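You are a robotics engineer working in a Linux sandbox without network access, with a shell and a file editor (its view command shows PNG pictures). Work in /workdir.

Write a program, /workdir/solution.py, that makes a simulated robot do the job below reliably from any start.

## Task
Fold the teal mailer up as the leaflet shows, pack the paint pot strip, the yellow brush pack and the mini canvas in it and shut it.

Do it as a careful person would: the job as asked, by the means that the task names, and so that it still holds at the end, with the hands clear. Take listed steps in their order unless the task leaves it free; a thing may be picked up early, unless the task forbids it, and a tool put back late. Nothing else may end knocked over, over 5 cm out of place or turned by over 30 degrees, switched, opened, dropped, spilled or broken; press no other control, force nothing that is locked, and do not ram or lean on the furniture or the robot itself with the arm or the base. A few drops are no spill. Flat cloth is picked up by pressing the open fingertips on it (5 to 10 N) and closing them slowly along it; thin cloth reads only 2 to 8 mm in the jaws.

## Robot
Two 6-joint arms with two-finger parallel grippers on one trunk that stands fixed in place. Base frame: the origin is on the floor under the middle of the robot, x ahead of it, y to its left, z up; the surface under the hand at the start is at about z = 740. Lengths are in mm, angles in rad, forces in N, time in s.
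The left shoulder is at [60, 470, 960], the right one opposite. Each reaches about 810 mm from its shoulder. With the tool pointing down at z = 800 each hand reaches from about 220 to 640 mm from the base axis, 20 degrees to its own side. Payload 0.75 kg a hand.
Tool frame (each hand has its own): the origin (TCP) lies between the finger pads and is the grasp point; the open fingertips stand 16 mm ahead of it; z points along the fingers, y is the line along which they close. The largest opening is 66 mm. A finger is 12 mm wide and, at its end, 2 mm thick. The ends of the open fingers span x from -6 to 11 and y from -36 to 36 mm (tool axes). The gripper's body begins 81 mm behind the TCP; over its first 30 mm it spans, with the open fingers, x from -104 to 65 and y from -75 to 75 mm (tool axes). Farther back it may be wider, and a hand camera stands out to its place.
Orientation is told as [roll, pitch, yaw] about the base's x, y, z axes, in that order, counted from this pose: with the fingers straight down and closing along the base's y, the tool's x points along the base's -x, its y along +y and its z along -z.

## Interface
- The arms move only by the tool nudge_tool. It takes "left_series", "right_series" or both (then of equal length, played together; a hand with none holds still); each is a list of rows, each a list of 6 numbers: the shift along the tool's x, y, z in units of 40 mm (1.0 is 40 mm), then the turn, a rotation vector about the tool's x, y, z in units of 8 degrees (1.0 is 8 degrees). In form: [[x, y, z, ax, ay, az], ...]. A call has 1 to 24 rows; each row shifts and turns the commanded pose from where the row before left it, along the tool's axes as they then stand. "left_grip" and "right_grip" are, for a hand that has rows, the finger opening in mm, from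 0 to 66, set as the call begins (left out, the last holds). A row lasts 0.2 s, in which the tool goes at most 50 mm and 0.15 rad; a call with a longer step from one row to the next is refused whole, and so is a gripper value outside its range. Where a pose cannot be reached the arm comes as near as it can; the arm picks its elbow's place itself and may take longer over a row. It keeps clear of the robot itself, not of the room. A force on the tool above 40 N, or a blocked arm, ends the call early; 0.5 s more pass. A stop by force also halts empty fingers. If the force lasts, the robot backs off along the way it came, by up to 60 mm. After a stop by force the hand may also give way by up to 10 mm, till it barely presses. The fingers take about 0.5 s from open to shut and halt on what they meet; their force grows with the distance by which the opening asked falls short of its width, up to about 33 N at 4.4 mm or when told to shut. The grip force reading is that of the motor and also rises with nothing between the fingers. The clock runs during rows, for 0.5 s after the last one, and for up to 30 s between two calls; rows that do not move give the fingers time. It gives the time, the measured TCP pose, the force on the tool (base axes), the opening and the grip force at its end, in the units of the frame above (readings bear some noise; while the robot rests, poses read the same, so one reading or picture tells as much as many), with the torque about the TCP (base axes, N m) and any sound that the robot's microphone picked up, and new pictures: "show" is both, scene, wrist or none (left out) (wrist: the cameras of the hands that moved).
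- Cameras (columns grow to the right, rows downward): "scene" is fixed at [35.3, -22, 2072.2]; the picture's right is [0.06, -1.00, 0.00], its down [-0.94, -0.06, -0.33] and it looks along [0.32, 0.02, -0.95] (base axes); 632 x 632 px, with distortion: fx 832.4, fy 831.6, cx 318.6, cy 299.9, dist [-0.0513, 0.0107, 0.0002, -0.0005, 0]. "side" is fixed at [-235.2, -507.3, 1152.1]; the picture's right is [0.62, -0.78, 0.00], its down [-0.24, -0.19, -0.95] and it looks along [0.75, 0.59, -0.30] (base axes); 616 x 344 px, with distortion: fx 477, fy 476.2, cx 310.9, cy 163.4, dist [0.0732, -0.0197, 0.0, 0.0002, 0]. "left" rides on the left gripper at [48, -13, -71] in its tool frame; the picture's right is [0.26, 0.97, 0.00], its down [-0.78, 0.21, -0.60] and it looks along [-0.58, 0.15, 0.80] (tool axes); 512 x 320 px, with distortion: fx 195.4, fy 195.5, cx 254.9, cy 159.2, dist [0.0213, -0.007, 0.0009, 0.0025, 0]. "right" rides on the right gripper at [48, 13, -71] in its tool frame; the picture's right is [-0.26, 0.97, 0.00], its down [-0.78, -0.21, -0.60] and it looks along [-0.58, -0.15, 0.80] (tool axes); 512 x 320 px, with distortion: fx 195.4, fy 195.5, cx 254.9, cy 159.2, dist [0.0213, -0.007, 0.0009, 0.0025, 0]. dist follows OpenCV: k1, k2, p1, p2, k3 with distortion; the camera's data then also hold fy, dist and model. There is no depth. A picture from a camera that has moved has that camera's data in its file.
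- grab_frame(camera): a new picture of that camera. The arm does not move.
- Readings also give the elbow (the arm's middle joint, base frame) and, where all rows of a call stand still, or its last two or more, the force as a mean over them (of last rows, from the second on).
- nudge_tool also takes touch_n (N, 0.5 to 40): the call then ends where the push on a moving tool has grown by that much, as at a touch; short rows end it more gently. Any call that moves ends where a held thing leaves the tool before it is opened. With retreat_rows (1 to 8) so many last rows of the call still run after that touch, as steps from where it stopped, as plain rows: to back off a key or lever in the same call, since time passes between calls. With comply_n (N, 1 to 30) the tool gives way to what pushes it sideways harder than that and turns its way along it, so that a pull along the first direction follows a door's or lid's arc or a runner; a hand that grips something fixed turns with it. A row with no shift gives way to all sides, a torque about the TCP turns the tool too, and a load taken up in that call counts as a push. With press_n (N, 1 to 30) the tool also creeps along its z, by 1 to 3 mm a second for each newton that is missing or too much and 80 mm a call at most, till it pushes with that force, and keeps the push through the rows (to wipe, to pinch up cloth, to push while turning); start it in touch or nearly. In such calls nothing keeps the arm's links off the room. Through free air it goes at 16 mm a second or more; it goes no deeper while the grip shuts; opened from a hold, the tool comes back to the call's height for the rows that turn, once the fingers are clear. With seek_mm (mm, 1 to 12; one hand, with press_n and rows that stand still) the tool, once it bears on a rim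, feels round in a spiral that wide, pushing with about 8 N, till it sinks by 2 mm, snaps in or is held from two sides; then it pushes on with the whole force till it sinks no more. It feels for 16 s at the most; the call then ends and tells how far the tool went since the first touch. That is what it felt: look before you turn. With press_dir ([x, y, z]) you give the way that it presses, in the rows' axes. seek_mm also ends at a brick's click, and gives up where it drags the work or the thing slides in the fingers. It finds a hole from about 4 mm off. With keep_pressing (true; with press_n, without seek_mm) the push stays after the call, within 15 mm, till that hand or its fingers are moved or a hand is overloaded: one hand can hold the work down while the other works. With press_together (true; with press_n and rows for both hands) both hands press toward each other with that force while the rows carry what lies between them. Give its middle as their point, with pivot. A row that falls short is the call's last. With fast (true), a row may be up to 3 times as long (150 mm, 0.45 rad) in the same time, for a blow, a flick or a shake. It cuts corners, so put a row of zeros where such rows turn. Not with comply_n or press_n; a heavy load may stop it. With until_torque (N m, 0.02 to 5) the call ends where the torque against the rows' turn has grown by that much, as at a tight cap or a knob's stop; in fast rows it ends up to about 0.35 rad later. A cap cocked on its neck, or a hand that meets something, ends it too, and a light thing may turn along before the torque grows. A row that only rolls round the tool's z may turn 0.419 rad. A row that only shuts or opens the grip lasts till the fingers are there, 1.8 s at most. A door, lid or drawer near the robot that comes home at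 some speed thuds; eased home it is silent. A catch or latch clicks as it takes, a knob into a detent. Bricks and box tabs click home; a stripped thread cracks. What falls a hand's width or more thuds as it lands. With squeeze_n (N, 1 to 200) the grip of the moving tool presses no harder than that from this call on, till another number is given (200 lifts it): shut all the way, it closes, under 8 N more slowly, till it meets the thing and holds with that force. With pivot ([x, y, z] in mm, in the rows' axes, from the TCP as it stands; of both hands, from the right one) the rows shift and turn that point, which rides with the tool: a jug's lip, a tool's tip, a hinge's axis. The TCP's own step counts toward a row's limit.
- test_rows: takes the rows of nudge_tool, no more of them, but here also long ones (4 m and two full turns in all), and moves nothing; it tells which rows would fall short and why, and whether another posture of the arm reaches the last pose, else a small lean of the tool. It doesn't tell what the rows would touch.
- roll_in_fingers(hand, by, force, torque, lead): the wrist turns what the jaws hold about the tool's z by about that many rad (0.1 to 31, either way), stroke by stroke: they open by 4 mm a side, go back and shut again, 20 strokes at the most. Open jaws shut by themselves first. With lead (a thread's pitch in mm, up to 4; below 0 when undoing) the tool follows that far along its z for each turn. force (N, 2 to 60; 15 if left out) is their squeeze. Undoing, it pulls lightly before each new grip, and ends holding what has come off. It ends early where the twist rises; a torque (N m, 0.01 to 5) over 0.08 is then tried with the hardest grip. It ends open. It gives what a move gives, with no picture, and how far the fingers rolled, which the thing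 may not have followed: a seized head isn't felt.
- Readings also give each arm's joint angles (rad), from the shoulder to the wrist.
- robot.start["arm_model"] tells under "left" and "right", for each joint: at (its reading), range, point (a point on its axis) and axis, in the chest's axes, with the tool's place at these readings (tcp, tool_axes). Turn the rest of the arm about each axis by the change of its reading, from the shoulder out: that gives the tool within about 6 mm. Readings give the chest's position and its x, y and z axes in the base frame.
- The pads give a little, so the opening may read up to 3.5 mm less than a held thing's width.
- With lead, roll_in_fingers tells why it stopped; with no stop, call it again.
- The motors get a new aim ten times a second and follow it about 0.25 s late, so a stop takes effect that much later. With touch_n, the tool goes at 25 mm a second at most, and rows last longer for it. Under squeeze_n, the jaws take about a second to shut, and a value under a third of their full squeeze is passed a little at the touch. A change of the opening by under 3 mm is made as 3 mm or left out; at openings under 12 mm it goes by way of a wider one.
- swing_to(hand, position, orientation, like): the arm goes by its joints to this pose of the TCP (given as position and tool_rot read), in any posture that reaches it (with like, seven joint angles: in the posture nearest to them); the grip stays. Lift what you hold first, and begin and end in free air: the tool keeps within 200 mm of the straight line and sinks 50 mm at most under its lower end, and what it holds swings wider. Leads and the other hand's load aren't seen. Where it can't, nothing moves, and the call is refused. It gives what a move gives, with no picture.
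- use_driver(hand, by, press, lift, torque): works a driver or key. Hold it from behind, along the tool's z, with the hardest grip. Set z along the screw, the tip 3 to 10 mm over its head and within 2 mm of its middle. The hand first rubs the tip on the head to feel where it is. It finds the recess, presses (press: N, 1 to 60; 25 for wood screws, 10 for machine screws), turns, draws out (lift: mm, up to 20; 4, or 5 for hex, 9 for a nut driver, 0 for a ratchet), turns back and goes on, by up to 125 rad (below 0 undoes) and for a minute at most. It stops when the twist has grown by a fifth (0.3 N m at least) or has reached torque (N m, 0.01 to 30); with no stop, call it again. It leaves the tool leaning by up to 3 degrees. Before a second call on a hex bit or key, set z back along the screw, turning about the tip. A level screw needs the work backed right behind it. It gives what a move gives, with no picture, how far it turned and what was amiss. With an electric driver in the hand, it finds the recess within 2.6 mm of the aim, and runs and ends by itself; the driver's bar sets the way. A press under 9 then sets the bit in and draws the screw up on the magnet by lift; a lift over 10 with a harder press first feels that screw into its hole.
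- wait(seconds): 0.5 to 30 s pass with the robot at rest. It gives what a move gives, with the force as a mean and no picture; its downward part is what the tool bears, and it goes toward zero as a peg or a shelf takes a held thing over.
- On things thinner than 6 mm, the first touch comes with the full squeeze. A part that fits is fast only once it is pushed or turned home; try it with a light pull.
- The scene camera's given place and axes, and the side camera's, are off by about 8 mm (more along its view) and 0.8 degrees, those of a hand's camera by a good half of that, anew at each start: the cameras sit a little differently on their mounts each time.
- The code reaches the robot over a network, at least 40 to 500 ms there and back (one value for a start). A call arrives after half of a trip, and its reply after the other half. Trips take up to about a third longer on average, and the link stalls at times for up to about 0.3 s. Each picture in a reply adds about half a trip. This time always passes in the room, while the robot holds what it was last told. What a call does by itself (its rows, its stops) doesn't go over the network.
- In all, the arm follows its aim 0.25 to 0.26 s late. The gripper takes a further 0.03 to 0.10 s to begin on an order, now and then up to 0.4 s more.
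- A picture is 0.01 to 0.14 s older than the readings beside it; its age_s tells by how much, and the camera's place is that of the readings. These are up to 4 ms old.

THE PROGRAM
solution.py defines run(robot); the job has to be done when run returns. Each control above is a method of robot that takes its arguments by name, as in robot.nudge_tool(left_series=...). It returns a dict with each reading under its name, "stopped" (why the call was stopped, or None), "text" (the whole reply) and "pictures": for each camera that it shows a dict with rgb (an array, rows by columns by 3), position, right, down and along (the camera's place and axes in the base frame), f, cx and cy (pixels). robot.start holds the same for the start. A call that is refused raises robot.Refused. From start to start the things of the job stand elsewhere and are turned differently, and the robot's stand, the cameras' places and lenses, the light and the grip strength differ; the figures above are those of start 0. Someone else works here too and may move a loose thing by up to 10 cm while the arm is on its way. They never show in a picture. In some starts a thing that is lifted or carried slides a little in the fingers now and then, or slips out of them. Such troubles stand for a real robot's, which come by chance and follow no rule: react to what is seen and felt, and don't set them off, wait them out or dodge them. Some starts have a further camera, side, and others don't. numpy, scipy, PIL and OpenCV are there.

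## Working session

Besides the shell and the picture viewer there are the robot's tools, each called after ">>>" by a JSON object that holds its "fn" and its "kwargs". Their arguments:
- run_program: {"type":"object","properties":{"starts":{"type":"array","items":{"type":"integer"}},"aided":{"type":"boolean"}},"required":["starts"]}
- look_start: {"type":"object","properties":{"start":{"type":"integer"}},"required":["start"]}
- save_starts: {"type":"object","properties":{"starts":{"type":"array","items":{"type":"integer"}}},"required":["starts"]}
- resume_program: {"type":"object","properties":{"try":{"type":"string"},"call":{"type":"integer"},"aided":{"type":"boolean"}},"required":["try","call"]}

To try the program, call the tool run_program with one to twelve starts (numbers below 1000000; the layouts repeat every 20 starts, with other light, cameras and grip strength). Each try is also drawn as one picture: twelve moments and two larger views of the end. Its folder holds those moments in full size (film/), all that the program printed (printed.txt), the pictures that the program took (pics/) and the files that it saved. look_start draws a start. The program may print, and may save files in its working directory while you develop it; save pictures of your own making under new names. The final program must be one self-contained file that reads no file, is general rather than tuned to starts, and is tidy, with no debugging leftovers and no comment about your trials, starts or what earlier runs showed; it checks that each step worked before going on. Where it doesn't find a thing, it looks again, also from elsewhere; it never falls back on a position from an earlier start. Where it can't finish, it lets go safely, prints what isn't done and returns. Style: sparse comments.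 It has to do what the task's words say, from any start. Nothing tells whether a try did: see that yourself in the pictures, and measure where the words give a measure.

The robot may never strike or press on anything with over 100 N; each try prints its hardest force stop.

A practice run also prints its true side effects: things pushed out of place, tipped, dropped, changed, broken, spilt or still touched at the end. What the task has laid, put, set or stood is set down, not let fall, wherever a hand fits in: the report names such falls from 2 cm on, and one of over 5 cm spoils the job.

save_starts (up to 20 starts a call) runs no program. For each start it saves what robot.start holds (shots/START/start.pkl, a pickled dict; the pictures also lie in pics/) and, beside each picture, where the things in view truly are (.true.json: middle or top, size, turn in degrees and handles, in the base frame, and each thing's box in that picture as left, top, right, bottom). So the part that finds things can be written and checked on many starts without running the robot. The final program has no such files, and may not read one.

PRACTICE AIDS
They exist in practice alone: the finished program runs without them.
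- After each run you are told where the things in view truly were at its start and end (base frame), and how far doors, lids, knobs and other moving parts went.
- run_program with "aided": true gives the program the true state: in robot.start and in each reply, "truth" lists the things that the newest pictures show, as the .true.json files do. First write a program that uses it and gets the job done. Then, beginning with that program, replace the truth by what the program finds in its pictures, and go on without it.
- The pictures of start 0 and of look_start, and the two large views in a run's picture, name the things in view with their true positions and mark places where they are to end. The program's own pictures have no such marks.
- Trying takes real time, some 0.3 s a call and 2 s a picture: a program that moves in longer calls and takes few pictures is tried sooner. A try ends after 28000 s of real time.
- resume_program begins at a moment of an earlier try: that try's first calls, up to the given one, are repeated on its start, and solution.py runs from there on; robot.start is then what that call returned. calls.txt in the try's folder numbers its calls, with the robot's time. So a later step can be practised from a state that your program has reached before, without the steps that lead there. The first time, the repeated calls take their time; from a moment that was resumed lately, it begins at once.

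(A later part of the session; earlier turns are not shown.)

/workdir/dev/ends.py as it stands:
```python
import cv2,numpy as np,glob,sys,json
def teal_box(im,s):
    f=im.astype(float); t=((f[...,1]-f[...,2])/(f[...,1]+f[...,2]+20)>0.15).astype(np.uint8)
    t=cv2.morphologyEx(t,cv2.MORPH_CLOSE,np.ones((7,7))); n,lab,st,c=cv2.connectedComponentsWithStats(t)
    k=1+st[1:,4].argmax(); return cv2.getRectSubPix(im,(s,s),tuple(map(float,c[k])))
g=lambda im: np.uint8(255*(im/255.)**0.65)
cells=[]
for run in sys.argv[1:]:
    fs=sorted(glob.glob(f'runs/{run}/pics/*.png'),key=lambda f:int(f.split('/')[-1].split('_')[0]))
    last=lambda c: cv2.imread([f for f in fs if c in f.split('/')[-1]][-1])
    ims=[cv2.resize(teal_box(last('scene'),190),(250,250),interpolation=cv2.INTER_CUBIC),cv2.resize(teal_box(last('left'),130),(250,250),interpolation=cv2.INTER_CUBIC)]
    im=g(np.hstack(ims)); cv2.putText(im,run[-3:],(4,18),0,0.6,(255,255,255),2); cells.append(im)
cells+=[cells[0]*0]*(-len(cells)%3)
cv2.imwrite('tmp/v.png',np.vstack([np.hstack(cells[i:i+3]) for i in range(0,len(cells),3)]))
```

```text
truly, at the end (base frame, mm): teal mailer middle [435.0, 22.0, 741.0], turned -94.0 degrees; paint pot strip middle [462.0, 18.0, 752.0], turned -94.0 degrees; teal mailer inside top [439.0, 22.0, 743.0], turned -94.0 degrees; yellow brush pack middle [424.0, 26.0, 751.0], turned -94.0 degrees; mini canvas middle [441.0, 27.0, 769.0], turned -94.0 degrees; teal mailer left wall top middle [442.0, 122.0, 801.0], turned to 80.5 degrees (shut 90.0, open 0.0); teal mailer right wall top middle [428.0, -78.0, 801.0], turned to 80.2 degrees (shut 90.0, open 0.0); teal mailer left front ear middle [407.0, 125.0, 770.0], turned to 89.5 degrees (shut 90.0, open 0.0); teal mailer right front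 ear middle [393.0, -75.0, 770.0], turned to 89.5 degrees (shut 90.0, open 0.0); teal mailer left outer wall middle [442.0, 126.0, 771.0], turned to 89.6 degrees (shut 90.0, open 0.0); teal mailer right outer wall middle [427.0, -81.0, 771.0], turned to 89.6 degrees (shut 90.0, open 0.0); teal mailer left inner wall middle [441.0, 119.0, 773.0], turned to 98.8 degrees (shut 90.0, open 0.0); teal mailer right inner wall middle [428.0, -74.0, 773.0], turned to 99.0 degrees (shut 90.0, open 0.0); teal mailer left lid wing middle [441.0, 113.0, 776.0], turned to 92.3 degrees (shut 90.0, open 0.0); teal mailer right lid wing middle [428.0, -68.0, 776.0], turned to 92.9 degrees (shut 90.0, open 0.0); teal mailer right back ear middle [461.0, -80.0, 769.0], turned to 89.6 degrees (shut 90.0, open 0.0)
truly, parts that move: teal mailer left outer wall turns from 90 (shut) to 0 (open) degrees: 0 at the start, 0 to 90.5 on the way, 89.6 at the end; teal mailer left back ear turns from 90 (shut) to 0 (open) degrees: 0 at the start, -73.1 to 153.7 on the way, 89.6 at the end; teal mailer back wall turns from 90 (shut) to 0 (open) degrees: -0 at the start, -0.1 to 160.8 on the way, 91.3 at the end; teal mailer left wall top turns from 90 (shut) to 0 (open) degrees: 0 at the start, -0.2 to 99 on the way, 80.5 at the end; teal mailer left front ear turns from 90 (shut) to 0 (open) degrees: -0 at the start, -68.4 to 153.3 on the way, 89.5 at the end; teal mailer front wall turns from 90 (shut) to 0 (open) degrees: 0 at the start, 0 to 159.3 on the way, 89.1 at the end; teal mailer left inner wall turns from 90 (shut) to 0 (open) degrees: 0 at the start, 0 to 110.6 on the way, 98.8 at the end; teal mailer left lid wing turns from 90 (shut) to 0 (open) degrees: 0 at the start, -29.4 to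 159.8 on the way, 92.3 at the end

start 246: the program ran to its end; ended at 1461 s after 669 calls; force stops 0; side effects: none; picture: runs/103_start246/film.png
truly, at the start (base frame, mm): teal mailer middle [323.0, 116.0, 741.0], turned -97.0 degrees; paint pot strip middle [722.0, 313.0, 749.0], turned 153.0 degrees; teal mailer inside top [327.0, 115.0, 743.0], turned -97.0 degrees; yellow brush pack middle [577.0, -180.0, 748.0], turned -154.0 degrees; mini canvas middle [370.0, -283.0, 748.0], turned -173.0 degrees; teal mailer right inner wall middle [298.0, -81.0, 741.0], turned to 0.0 degrees (shut 90.0, open 0.0); teal mailer right wall top middle [302.0, -49.0, 741.0], turned to 0.0 degrees (shut 90.0, open 0.0); teal mailer right outer wall middle [306.0, -16.0, 741.0], turned to 0.0 degrees (shut 90.0, open 0.0); teal mailer right back ear middle [396.0, -22.0, 741.0], turned to 0.0 degrees (shut 90.0, open 0.0); teal mailer right front ear middle [218.0, 1.0, 741.0], turned to -0.0 degrees (shut 90.0, open 0.0); teal mailer left outer wall middle [340.0, 248.0, 741.0], turned to 0.0 degrees (shut 90.0, open 0.0); teal mailer left wall top middle [345.0, 280.0, 741.0], turned to 0.0 degrees (shut 90.0, open 0.0); teal mailer left back ear middle [429.0, 230.0, 741.0], turned to 0.0 degrees (shut 90.0, open 0.0); teal mailer right lid wing middle [489.0, -21.0, 741.0], turned to 0.0 degrees (shut 90.0, open 0.0); teal mailer left inner wall middle [349.0, 312.0, 741.0], turned to 0.0 degrees (shut 90.0, open 0.0); teal mailer left front ear middle [251.0, 253.0, 741.0], turned to -0.0 degrees (shut 90.0, open 0.0)
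truly, at the end (base frame, mm): teal mailer middle [409.0, 20.0, 741.0], turned -94.0 degrees; paint pot strip middle [437.0, 17.0, 752.0], turned -95.0 degrees; teal mailer inside top [413.0, 20.0, 743.0], turned -94.0 degrees; yellow brush pack middle [395.0, 17.0, 751.0], turned -95.0 degrees; mini canvas middle [408.0, 19.0, 769.0], turned -94.0 degrees; teal mailer left wall top middle [417.0, 120.0, 801.0], turned to 80.8 degrees (shut 90.0, open 0.0); teal mailer right wall top middle [402.0, -80.0, 801.0], turned to 81.1 degrees (shut 90.0, open 0.0); teal mailer left front ear middle [382.0, 122.0, 770.0], turned to 89.5 degrees (shut 90.0, open 0.0); teal mailer left outer wall middle [417.0, 123.0, 771.0], turned to 89.6 degrees (shut 90.0, open 0.0); teal mailer right front ear middle [368.0, -77.0, 770.0], turned to 89.5 degrees (shut 90.0, open 0.0); teal mailer left inner wall middle [416.0, 116.0, 773.0], turned to 98.4 degrees (shut 90.0, open 0.0); teal mailer right outer wall middle [402.0, -83.0, 771.0], turned to 89.6 degrees (shut 90.0, open 0.0); teal mailer left lid wing middle [416.0, 111.0, 776.0], turned to 92.9 degrees (shut 90.0, open 0.0); teal mailer right inner wall middle [402.0, -76.0, 773.0], turned to 98.1 degrees (shut 90.0, open 0.0); teal mailer right lid wing middle [403.0, -71.0, 776.0], turned to 92.0 degrees (shut 90.0, open 0.0); teal mailer right back ear middle [435.0, -82.0, 769.0], turned to 89.6 degrees (shut 90.0, open 0.0)
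truly, parts that move: teal mailer right inner wall turns from 90 (shut) to 0 (open) degrees: 0 at the start, 0 to 107.7 on the way, 98.1 at the end; teal mailer right wall top turns from 90 (shut) to 0 (open) degrees: 0 at the start, -0.2 to 99.7 on the way, 81.1 at the end; teal mailer right outer wall turns from 90 (shut) to 0 (open) degrees: 0 at the start, 0 to 90.4 on the way, 89.6 at the end; teal mailer right back ear turns from 90 (shut) to 0 (open) degrees: 0 at the start, -78 to 152.7 on the way, 89.6 at the end; teal mailer right front ear turns from 90 (shut) to 0 (open) degrees: -0 at the start, -71.1 to 150 on the way, 89.5 at the end; teal mailer left outer wall turns from 90 (shut) to 0 (open) degrees: 0 at the start, 0 to 90.4 on the way, 89.6 at the end; teal mailer left wall top turns from 90 (shut) to 0 (open) degrees: 0 at the start, -0.3 to 99.2 on the way, 80.8 at the end; teal mailer left back ear turns from 90 (shut) to 0 (open) degrees: 0 at the start, -78 to 151.9 on the way, 89.6 at the end

start 247: the program ran to its end; ended at 1233 s after 605 calls; force stops 0; side effects: none; picture: runs/103_start247/film.png
truly, at the start (base frame, mm): teal mailer middle [312.0, -65.0, 741.0], turned -94.0 degrees; paint pot strip middle [402.0, 263.0, 749.0], turned 17.0 degrees; teal mailer inside top [316.0, -65.0, 743.0], turned -94.0 degrees; yellow brush pack middle [558.0, -398.0, 748.0], turned -39.0 degrees; mini canvas middle [417.0, -304.0, 748.0], turned -58.0 degrees; teal mailer left outer wall middle [321.0, 68.0, 741.0], turned to 0.0 degrees (shut 90.0, open 0.0); teal mailer left wall top middle [324.0, 100.0, 741.0], turned to 0.0 degrees (shut 90.0, open 0.0); teal mailer left inner wall middle [326.0, 133.0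, 741.0], turned to 0.0 degrees (shut 90.0, open 0.0); teal mailer left back ear middle [410.0, 56.0, 741.0], turned to 0.0 degrees (shut 90.0, open 0.0); teal mailer left front ear middle [231.0, 68.0, 741.0], turned to -0.0 degrees (shut 90.0, open 0.0); teal mailer back wall middle [403.0, -71.0, 741.0], turned to -0.0 degrees (shut 90.0, open 0.0); teal mailer left lid wing middle [501.0, 36.0, 741.0], turned to 0.0 degrees (shut 90.0, open 0.0); teal mailer front wall middle [222.0, -59.0, 741.0], turned to 0.0 degrees (shut 90.0, open 0.0); teal mailer lid middle [492.0, -78.0, 741.0], turned to -0.0 degrees (shut 90.0, open 0.0); teal mailer right inner wall middle [298.0, -263.0, 741.0], turned to 0.0 degrees (shut 90.0, open 0.0); teal mailer right back ear middle [393.0, -198.0, 741.0], turned to 0.0 degrees (shut 90.0, open 0.0)
truly, at the end (base frame, mm): teal mailer middle [417.0, 5.0, 741.0], turned -94.0 degrees; paint pot strip middle [445.0, 2.0, 752.0], turned 84.0 degrees; teal mailer inside top [421.0, 5.0, 743.0], turned -94.0 degrees; yellow brush pack middle [407.0, 4.0, 751.0], turned -95.0 degrees; mini canvas middle [423.0, 4.0, 769.0], turned -95.0 degrees; teal mailer left wall top middle [424.0, 105.0, 801.0], turned to 80.6 degrees (shut 90.0, open 0.0); teal mailer right wall top middle [409.0, -95.0, 801.0], turned to 80.9 degrees (shut 90.0, open 0.0); teal mailer left front ear middle [390.0, 107.0, 770.0], turned to 89.5 degrees (shut 90.0, open 0.0); teal mailer left outer wall middle [425.0, 108.0, 771.0], turned to 89.6 degrees (shut 90.0, open 0.0); teal mailer right outer wall middle [409.0, -98.0, 771.0], turned to 89.6 degrees (shut 90.0, open 0.0); teal mailer left inner wall middle [424.0, 101.0, 773.0], turned to 98.6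 degrees (shut 90.0, open 0.0); teal mailer left lid wing middle [424.0, 96.0, 776.0], turned to 91.2 degrees (shut 90.0, open 0.0); teal mailer right inner wall middle [409.0, -91.0, 773.0], turned to 98.3 degrees (shut 90.0, open 0.0); teal mailer right lid wing middle [410.0, -85.0, 776.0], turned to 95.0 degrees (shut 90.0, open 0.0); teal mailer right back ear middle [443.0, -98.0, 769.0], turned to 89.6 degrees (shut 90.0, open 0.0); teal mailer left back ear middle [458.0, 102.0, 769.0], turned to 89.6 degrees (shut 90.0, open 0.0)
truly, parts that move: teal mailer left outer wall turns from 90 (shut) to 0 (open) degrees: 0 at the start, -0.3 to 90.4 on the way, 89.6 at the end; teal mailer left wall top turns from 90 (shut) to 0 (open) degrees: 0 at the start, -0.2 to 99.5 on the way, 80.6 at the end; teal mailer left inner wall turns from 90 (shut) to 0 (open) degrees: 0 at the start, 0 to 108.9 on the way, 98.6 at the end; teal mailer left back ear turns from 90 (shut) to 0 (open) degrees: 0 at the start, -74.6 to 149.7 on the way, 89.6 at the end; teal mailer left front ear turns from 90 (shut) to 0 (open) degrees: -0 at the start, -71.9 to 152.8 on the way, 89.5 at the end; teal mailer back wall turns from 90 (shut) to 0 (open) degrees: -0 at the start, -0.1 to 161.2 on the way, 90.7 at the end; teal mailer left lid wing turns from 90 (shut) to 0 (open) degrees: 0 at the start, -27.5 to 157.6 on the way, 91.2 at the end; teal mailer front wall turns from 90 (shut) to 0 (open) degrees: 0 at the start, 0 to 160.7 on the way, 89.3 at the end

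start 248: the program ran to its end; ended at 1404 s after 706 calls; force stops 0; side effects: none; picture: runs/103_start248/film.png
truly, at the start (base frame, mm): teal mailer middle [281.0, 109.0, 741.0], turned -75.0 degrees; paint pot strip middle [534.0, 475.0, 749.0], turned 169.0 degrees; teal mailer inside top [284.0, 110.0, 743.0], turned -75.0 degrees; yellow brush pack middle [481.0, -165.0, 748.0], turned -77.0 degrees; mini canvas middle [264.0, -251.0, 748.0], turned 25.0 degrees; teal mailer right inner wall middle [331.0, -83.0, 741.0], turned to 0.0 degrees (shut 90.0, open 0.0); teal mailer right wall top middle [323.0, -52.0, 741.0], turned to 0.0 degrees (shut 90.0, open 0.0); teal mailer right outer wall middle [314.0, -20.0, 741.0], turned to 0.0 degrees (shut 90.0, open 0.0); teal mailer left back ear middle [335.0, 255.0, 741.0], turned to 0.0 degrees (shut 90.0, open 0.0); teal mailer back wall middle [369.0, 132.0, 741.0], turned to -0.0 degrees (shut 90.0, open 0.0); teal mailer right front ear middle [226.0, -37.0, 741.0], turned to -0.0 degrees (shut 90.0, open 0.0); teal mailer left lid wing middle [427.0, 265.0, 741.0], turned to 0.0 degrees (shut 90.0, open 0.0); teal mailer right back ear middle [400.0, 8.0, 741.0], turned to 0.0 degrees (shut 90.0, open 0.0); teal mailer lid middle [455.0, 154.0, 741.0], turned to -0.0 degrees (shut 90.0, open 0.0); teal mailer left outer wall middle [247.0, 237.0, 741.0], turned to 0.0 degrees (shut 90.0, open 0.0); teal mailer left wall top middle [238.0, 269.0, 741.0], turned to 0.0 degrees (shut 90.0, open 0.0)
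truly, at the end (base frame, mm): teal mailer middle [421.0, 18.0, 741.0], turned -91.0 degrees; paint pot strip middle [448.0, 16.0, 752.0], turned 88.0 degrees; teal mailer inside top [425.0, 18.0, 743.0], turned -91.0 degrees; yellow brush pack middle [411.0, 19.0, 751.0], turned -91.0 degrees; mini canvas middle [426.0, 21.0, 769.0], turned 89.0 degrees; teal mailer left wall top middle [423.0, 118.0, 801.0], turned to 80.8 degrees (shut 90.0, open 0.0); teal mailer right wall top middle [419.0, -82.0, 801.0], turned to 80.7 degrees (shut 90.0, open 0.0); teal mailer left front ear middle [388.0, 119.0, 770.0], turned to 89.5 degrees (shut 90.0, open 0.0); teal mailer left outer wall middle [423.0, 122.0, 771.0], turned to 89.6 degrees (shut 90.0, open 0.0); teal mailer right front ear middle [385.0, -81.0, 770.0], turned to 89.5 degrees (shut 90.0, open 0.0); teal mailer left inner wall middle [423.0, 115.0, 773.0], turned to 98.4 degrees (shut 90.0, open 0.0); teal mailer right outer wall middle [419.0, -85.0, 771.0], turned to 89.6 degrees (shut 90.0, open 0.0); teal mailer left lid wing middle [423.0, 109.0, 776.0], turned to 92.5 degrees (shut 90.0, open 0.0); teal mailer right inner wall middle [419.0, -78.0, 773.0], turned to 98.5 degrees (shut 90.0, open 0.0); teal mailer right lid wing middle [419.0, -74.0, 776.0], turned to 90.1 degrees (shut 90.0, open 0.0); teal mailer left back ear middle [456.0, 118.0, 769.0], turned to 89.6 degrees (shut 90.0, open 0.0)
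truly, parts that move: teal mailer right inner wall turns from 90 (shut) to 0 (open) degrees: 0 at the start, 0 to 108.7 on the way, 98.5 at the end; teal mailer right wall top turns from 90 (shut) to 0 (open) degrees: 0 at the start, -0.2 to 99.7 on the way, 80.7 at the end; teal mailer right outer wall turns from 90 (shut) to 0 (open) degrees: 0 at the start, 0 to 90.4 on the way, 89.6 at the end; teal mailer left back ear turns from 90 (shut) to 0 (open) degrees: 0 at the start, -73.2 to 150.3 on the way, 89.6 at the end; teal mailer back wall turns from 90 (shut) to 0 (open) degrees: -0 at the start, -0.1 to 160.7 on the way, 91.2 at the end; teal mailer right front ear turns from 90 (shut) to 0 (open) degrees: -0 at the start, -68 to 148.7 on the way, 89.5 at the end; teal mailer left lid wing turns from 90 (shut) to 0 (open) degrees: 0 at the start, -28.7 to 159.3 on the way, 92.5 at the end; teal mailer right back ear turns from 90 (shut) to 0 (open) degrees: 0 at the start, -73.2 to 147.4 on the way, 89.6 at the end
Trouble with packing the paint pot strip: the paint pot strip is not where it was

start 249: the program ran to its end; ended at 1281 s after 636 calls; force stops 0; side effects: none; picture: runs/103_start249/film.png
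truly, at the start (base frame, mm): teal mailer middle [301.0, -62.0, 741.0], turned -56.0 degrees; paint pot strip middle [527.0, 271.0, 749.0], turned -125.0 degrees; teal mailer inside top [304.0, -60.0, 743.0], turned -56.0 degrees; yellow brush pack middle [523.0, -327.0, 748.0], turned -6.0 degrees; mini canvas middle [280.0, -337.0, 748.0], turned -174.0 degrees; teal mailer right inner wall middle [411.0, -227.0, 741.0], turned to 0.0 degrees (shut 90.0, open 0.0); teal mailer right wall top middle [393.0, -200.0, 741.0], turned to 0.0 degrees (shut 90.0, open 0.0); teal mailer right outer wall middle [375.0, -173.0, 741.0], turned to 0.0 degrees (shut 90.0, open 0.0); teal mailer left outer wall middle [227.0, 48.0, 741.0], turned to 0.0 degrees (shut 90.0, open 0.0); teal mailer right front ear middle [297.0, -218.0, 741.0], turned to -0.0 degrees (shut 90.0, open 0.0); teal mailer left back ear middle [304.0, 94.0, 741.0], turned to 0.0 degrees (shut 90.0, open 0.0); teal mailer back wall middle [376.0, -11.0, 741.0], turned to -0.0 degrees (shut 90.0, open 0.0); teal mailer left wall top middle [208.0, 76.0, 741.0], turned to 0.0 degrees (shut 90.0, open 0.0); teal mailer right back ear middle [446.0, -118.0, 741.0], turned to 0.0 degrees (shut 90.0, open 0.0); teal mailer left inner wall middle [190.0, 103.0, 741.0], turned to 0.0 degrees (shut 90.0, open 0.0); teal mailer left front ear middle [155.0, -6.0, 741.0], turned to -0.0 degrees (shut 90.0, open 0.0)
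truly, at the end (base frame, mm): teal mailer middle [431.0, 14.0, 741.0], turned -91.0 degrees; paint pot strip middle [457.0, 14.0, 752.0], turned -93.0 degrees; teal mailer inside top [435.0, 13.0, 743.0], turned -91.0 degrees; yellow brush pack middle [419.0, 13.0, 751.0], turned -92.0 degrees; mini canvas middle [436.0, 13.0, 769.0], turned -92.0 degrees; teal mailer left wall top middle [433.0, 114.0, 801.0], turned to 81.0 degrees (shut 90.0, open 0.0); teal mailer right wall top middle [429.0, -87.0, 801.0], turned to 80.8 degrees (shut 90.0, open 0.0); teal mailer left front ear middle [399.0, 114.0, 770.0], turned to 89.5 degrees (shut 90.0, open 0.0); teal mailer right front ear middle [394.0, -86.0, 770.0], turned to 89.5 degrees (shut 90.0, open 0.0); teal mailer left outer wall middle [433.0, 117.0, 771.0], turned to 89.6 degrees (shut 90.0, open 0.0); teal mailer right outer wall middle [429.0, -90.0, 771.0], turned to 89.6 degrees (shut 90.0, open 0.0); teal mailer left inner wall middle [433.0, 110.0, 773.0], turned to 98.2 degrees (shut 90.0, open 0.0); teal mailer right inner wall middle [429.0, -83.0, 773.0], turned to 98.5 degrees (shut 90.0, open 0.0); teal mailer left lid wing middle [433.0, 106.0, 776.0], turned to 89.8 degrees (shut 90.0, open 0.0); teal mailer right lid wing middle [429.0, -78.0, 776.0], turned to 91.7 degrees (shut 90.0, open 0.0); teal mailer right back ear middle [462.0, -87.0, 769.0], turned to 89.6 degrees (shut 90.0, open 0.0)
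truly, parts that move: teal mailer right inner wall turns from 90 (shut) to 0 (open) degrees: 0 at the start, 0 to 108.7 on the way, 98.5 at the end; teal mailer right wall top turns from 90 (shut) to 0 (open) degrees: 0 at the start, -0.2 to 99.7 on the way, 80.8 at the end; teal mailer right outer wall turns from 90 (shut) to 0 (open) degrees: 0 at the start, 0 to 90.4 on the way, 89.6 at the end; teal mailer left outer wall turns from 90 (shut) to 0 (open) degrees: 0 at the start, 0 to 90.4 on the way, 89.6 at the end; teal mailer right front ear turns from 90 (shut) to 0 (open) degrees: -0 at the start, -74 to 151.1 on the way, 89.5 at the end; teal mailer left back ear turns from 90 (shut) to 0 (open) degrees: 0 at the start, -77.3 to 147.8 on the way, 89.6 at the end; teal mailer back wall turns from 90 (shut) to 0 (open) degrees: -0 at the start, -0.1 to 162 on the way, 91.3 at the end; teal mailer left wall top turns from 90 (shut) to 0 (open) degrees: 0 at the start, -0.2 to 99.6 on the way, 81 at the end
```

```bash
cd /workdir; cmp solution.py old/solution_102.py && echo "solution.py is the tested build"; python3 dev/ends.py 103_start24{0..9}; grep -H . runs/103_start2*/printed.txt runs/102_start2*/printed.txt | cut -c1-170
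```

```text
solution.py is the tested build
runs/103_start243/printed.txt:Trouble with packing the paint pot strip: the paint pot strip is not where it was
runs/103_start248/printed.txt:Trouble with packing the paint pot strip: the paint pot strip is not where it was
runs/102_start230/printed.txt:Trouble with packing the paint pot strip: the paint pot strip is not where it was
runs/102_start233/printed.txt:Trouble with packing the paint pot strip: stopped in row 4 (left hand): the held thing left the tool; the commanded pose is now the measured
runs/102_start237/printed.txt:Trouble with making room at the yellow brush pack: the yellow brush pack is not where it was
runs/102_start239/printed.txt:Trouble with packing the paint pot strip: the paint pot strip is not where it was
```

View /workdir/tmp/v.png

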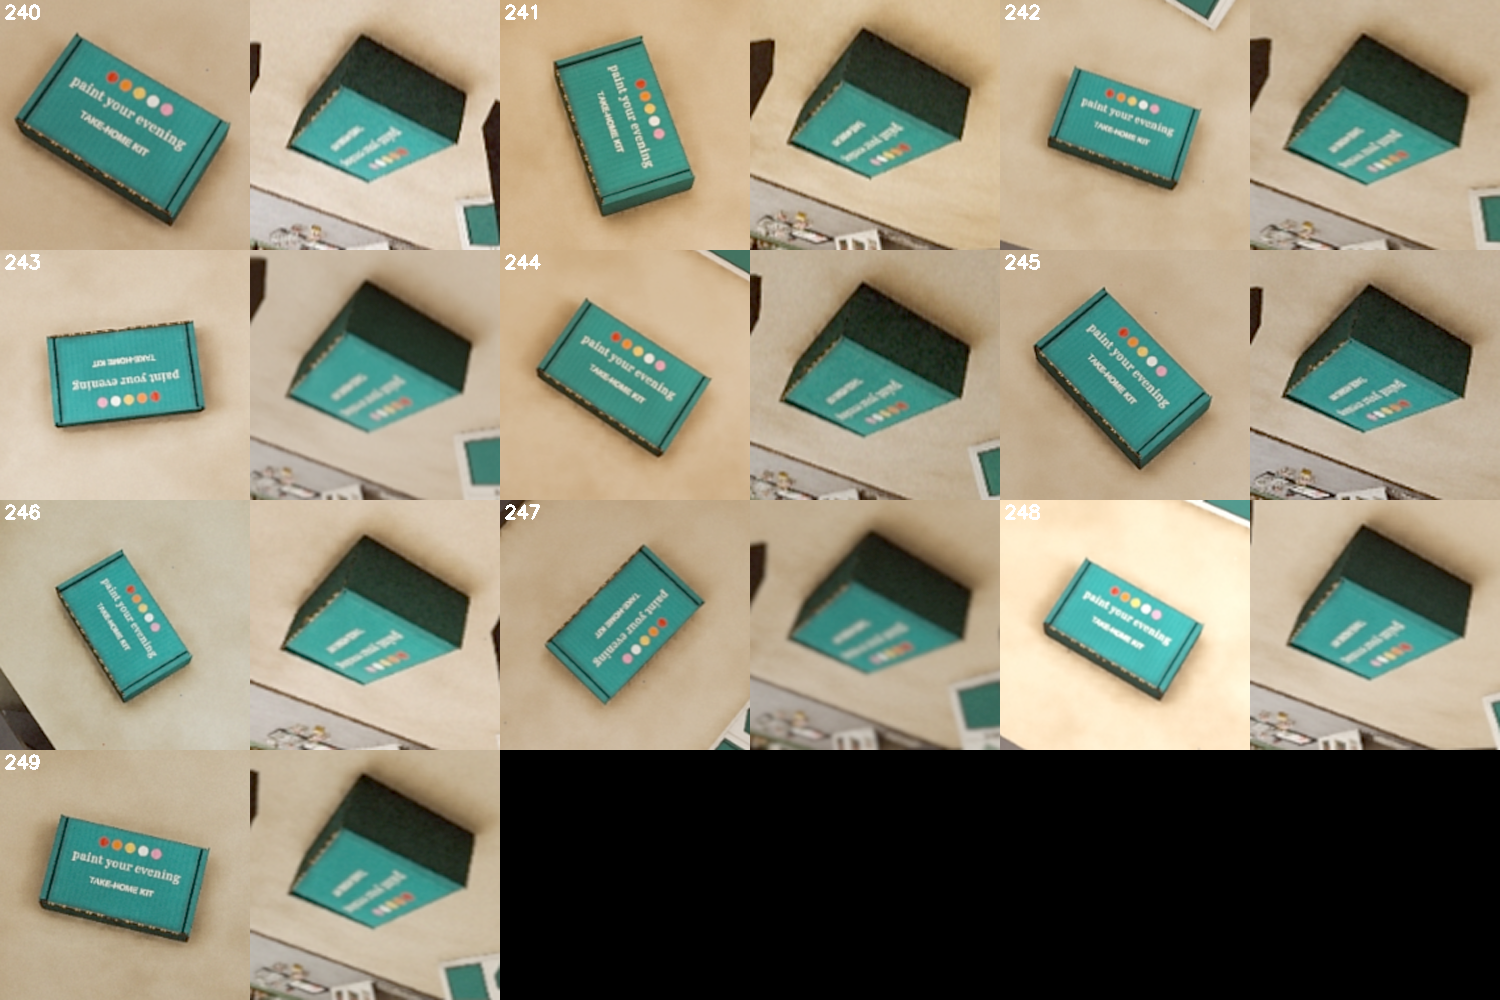

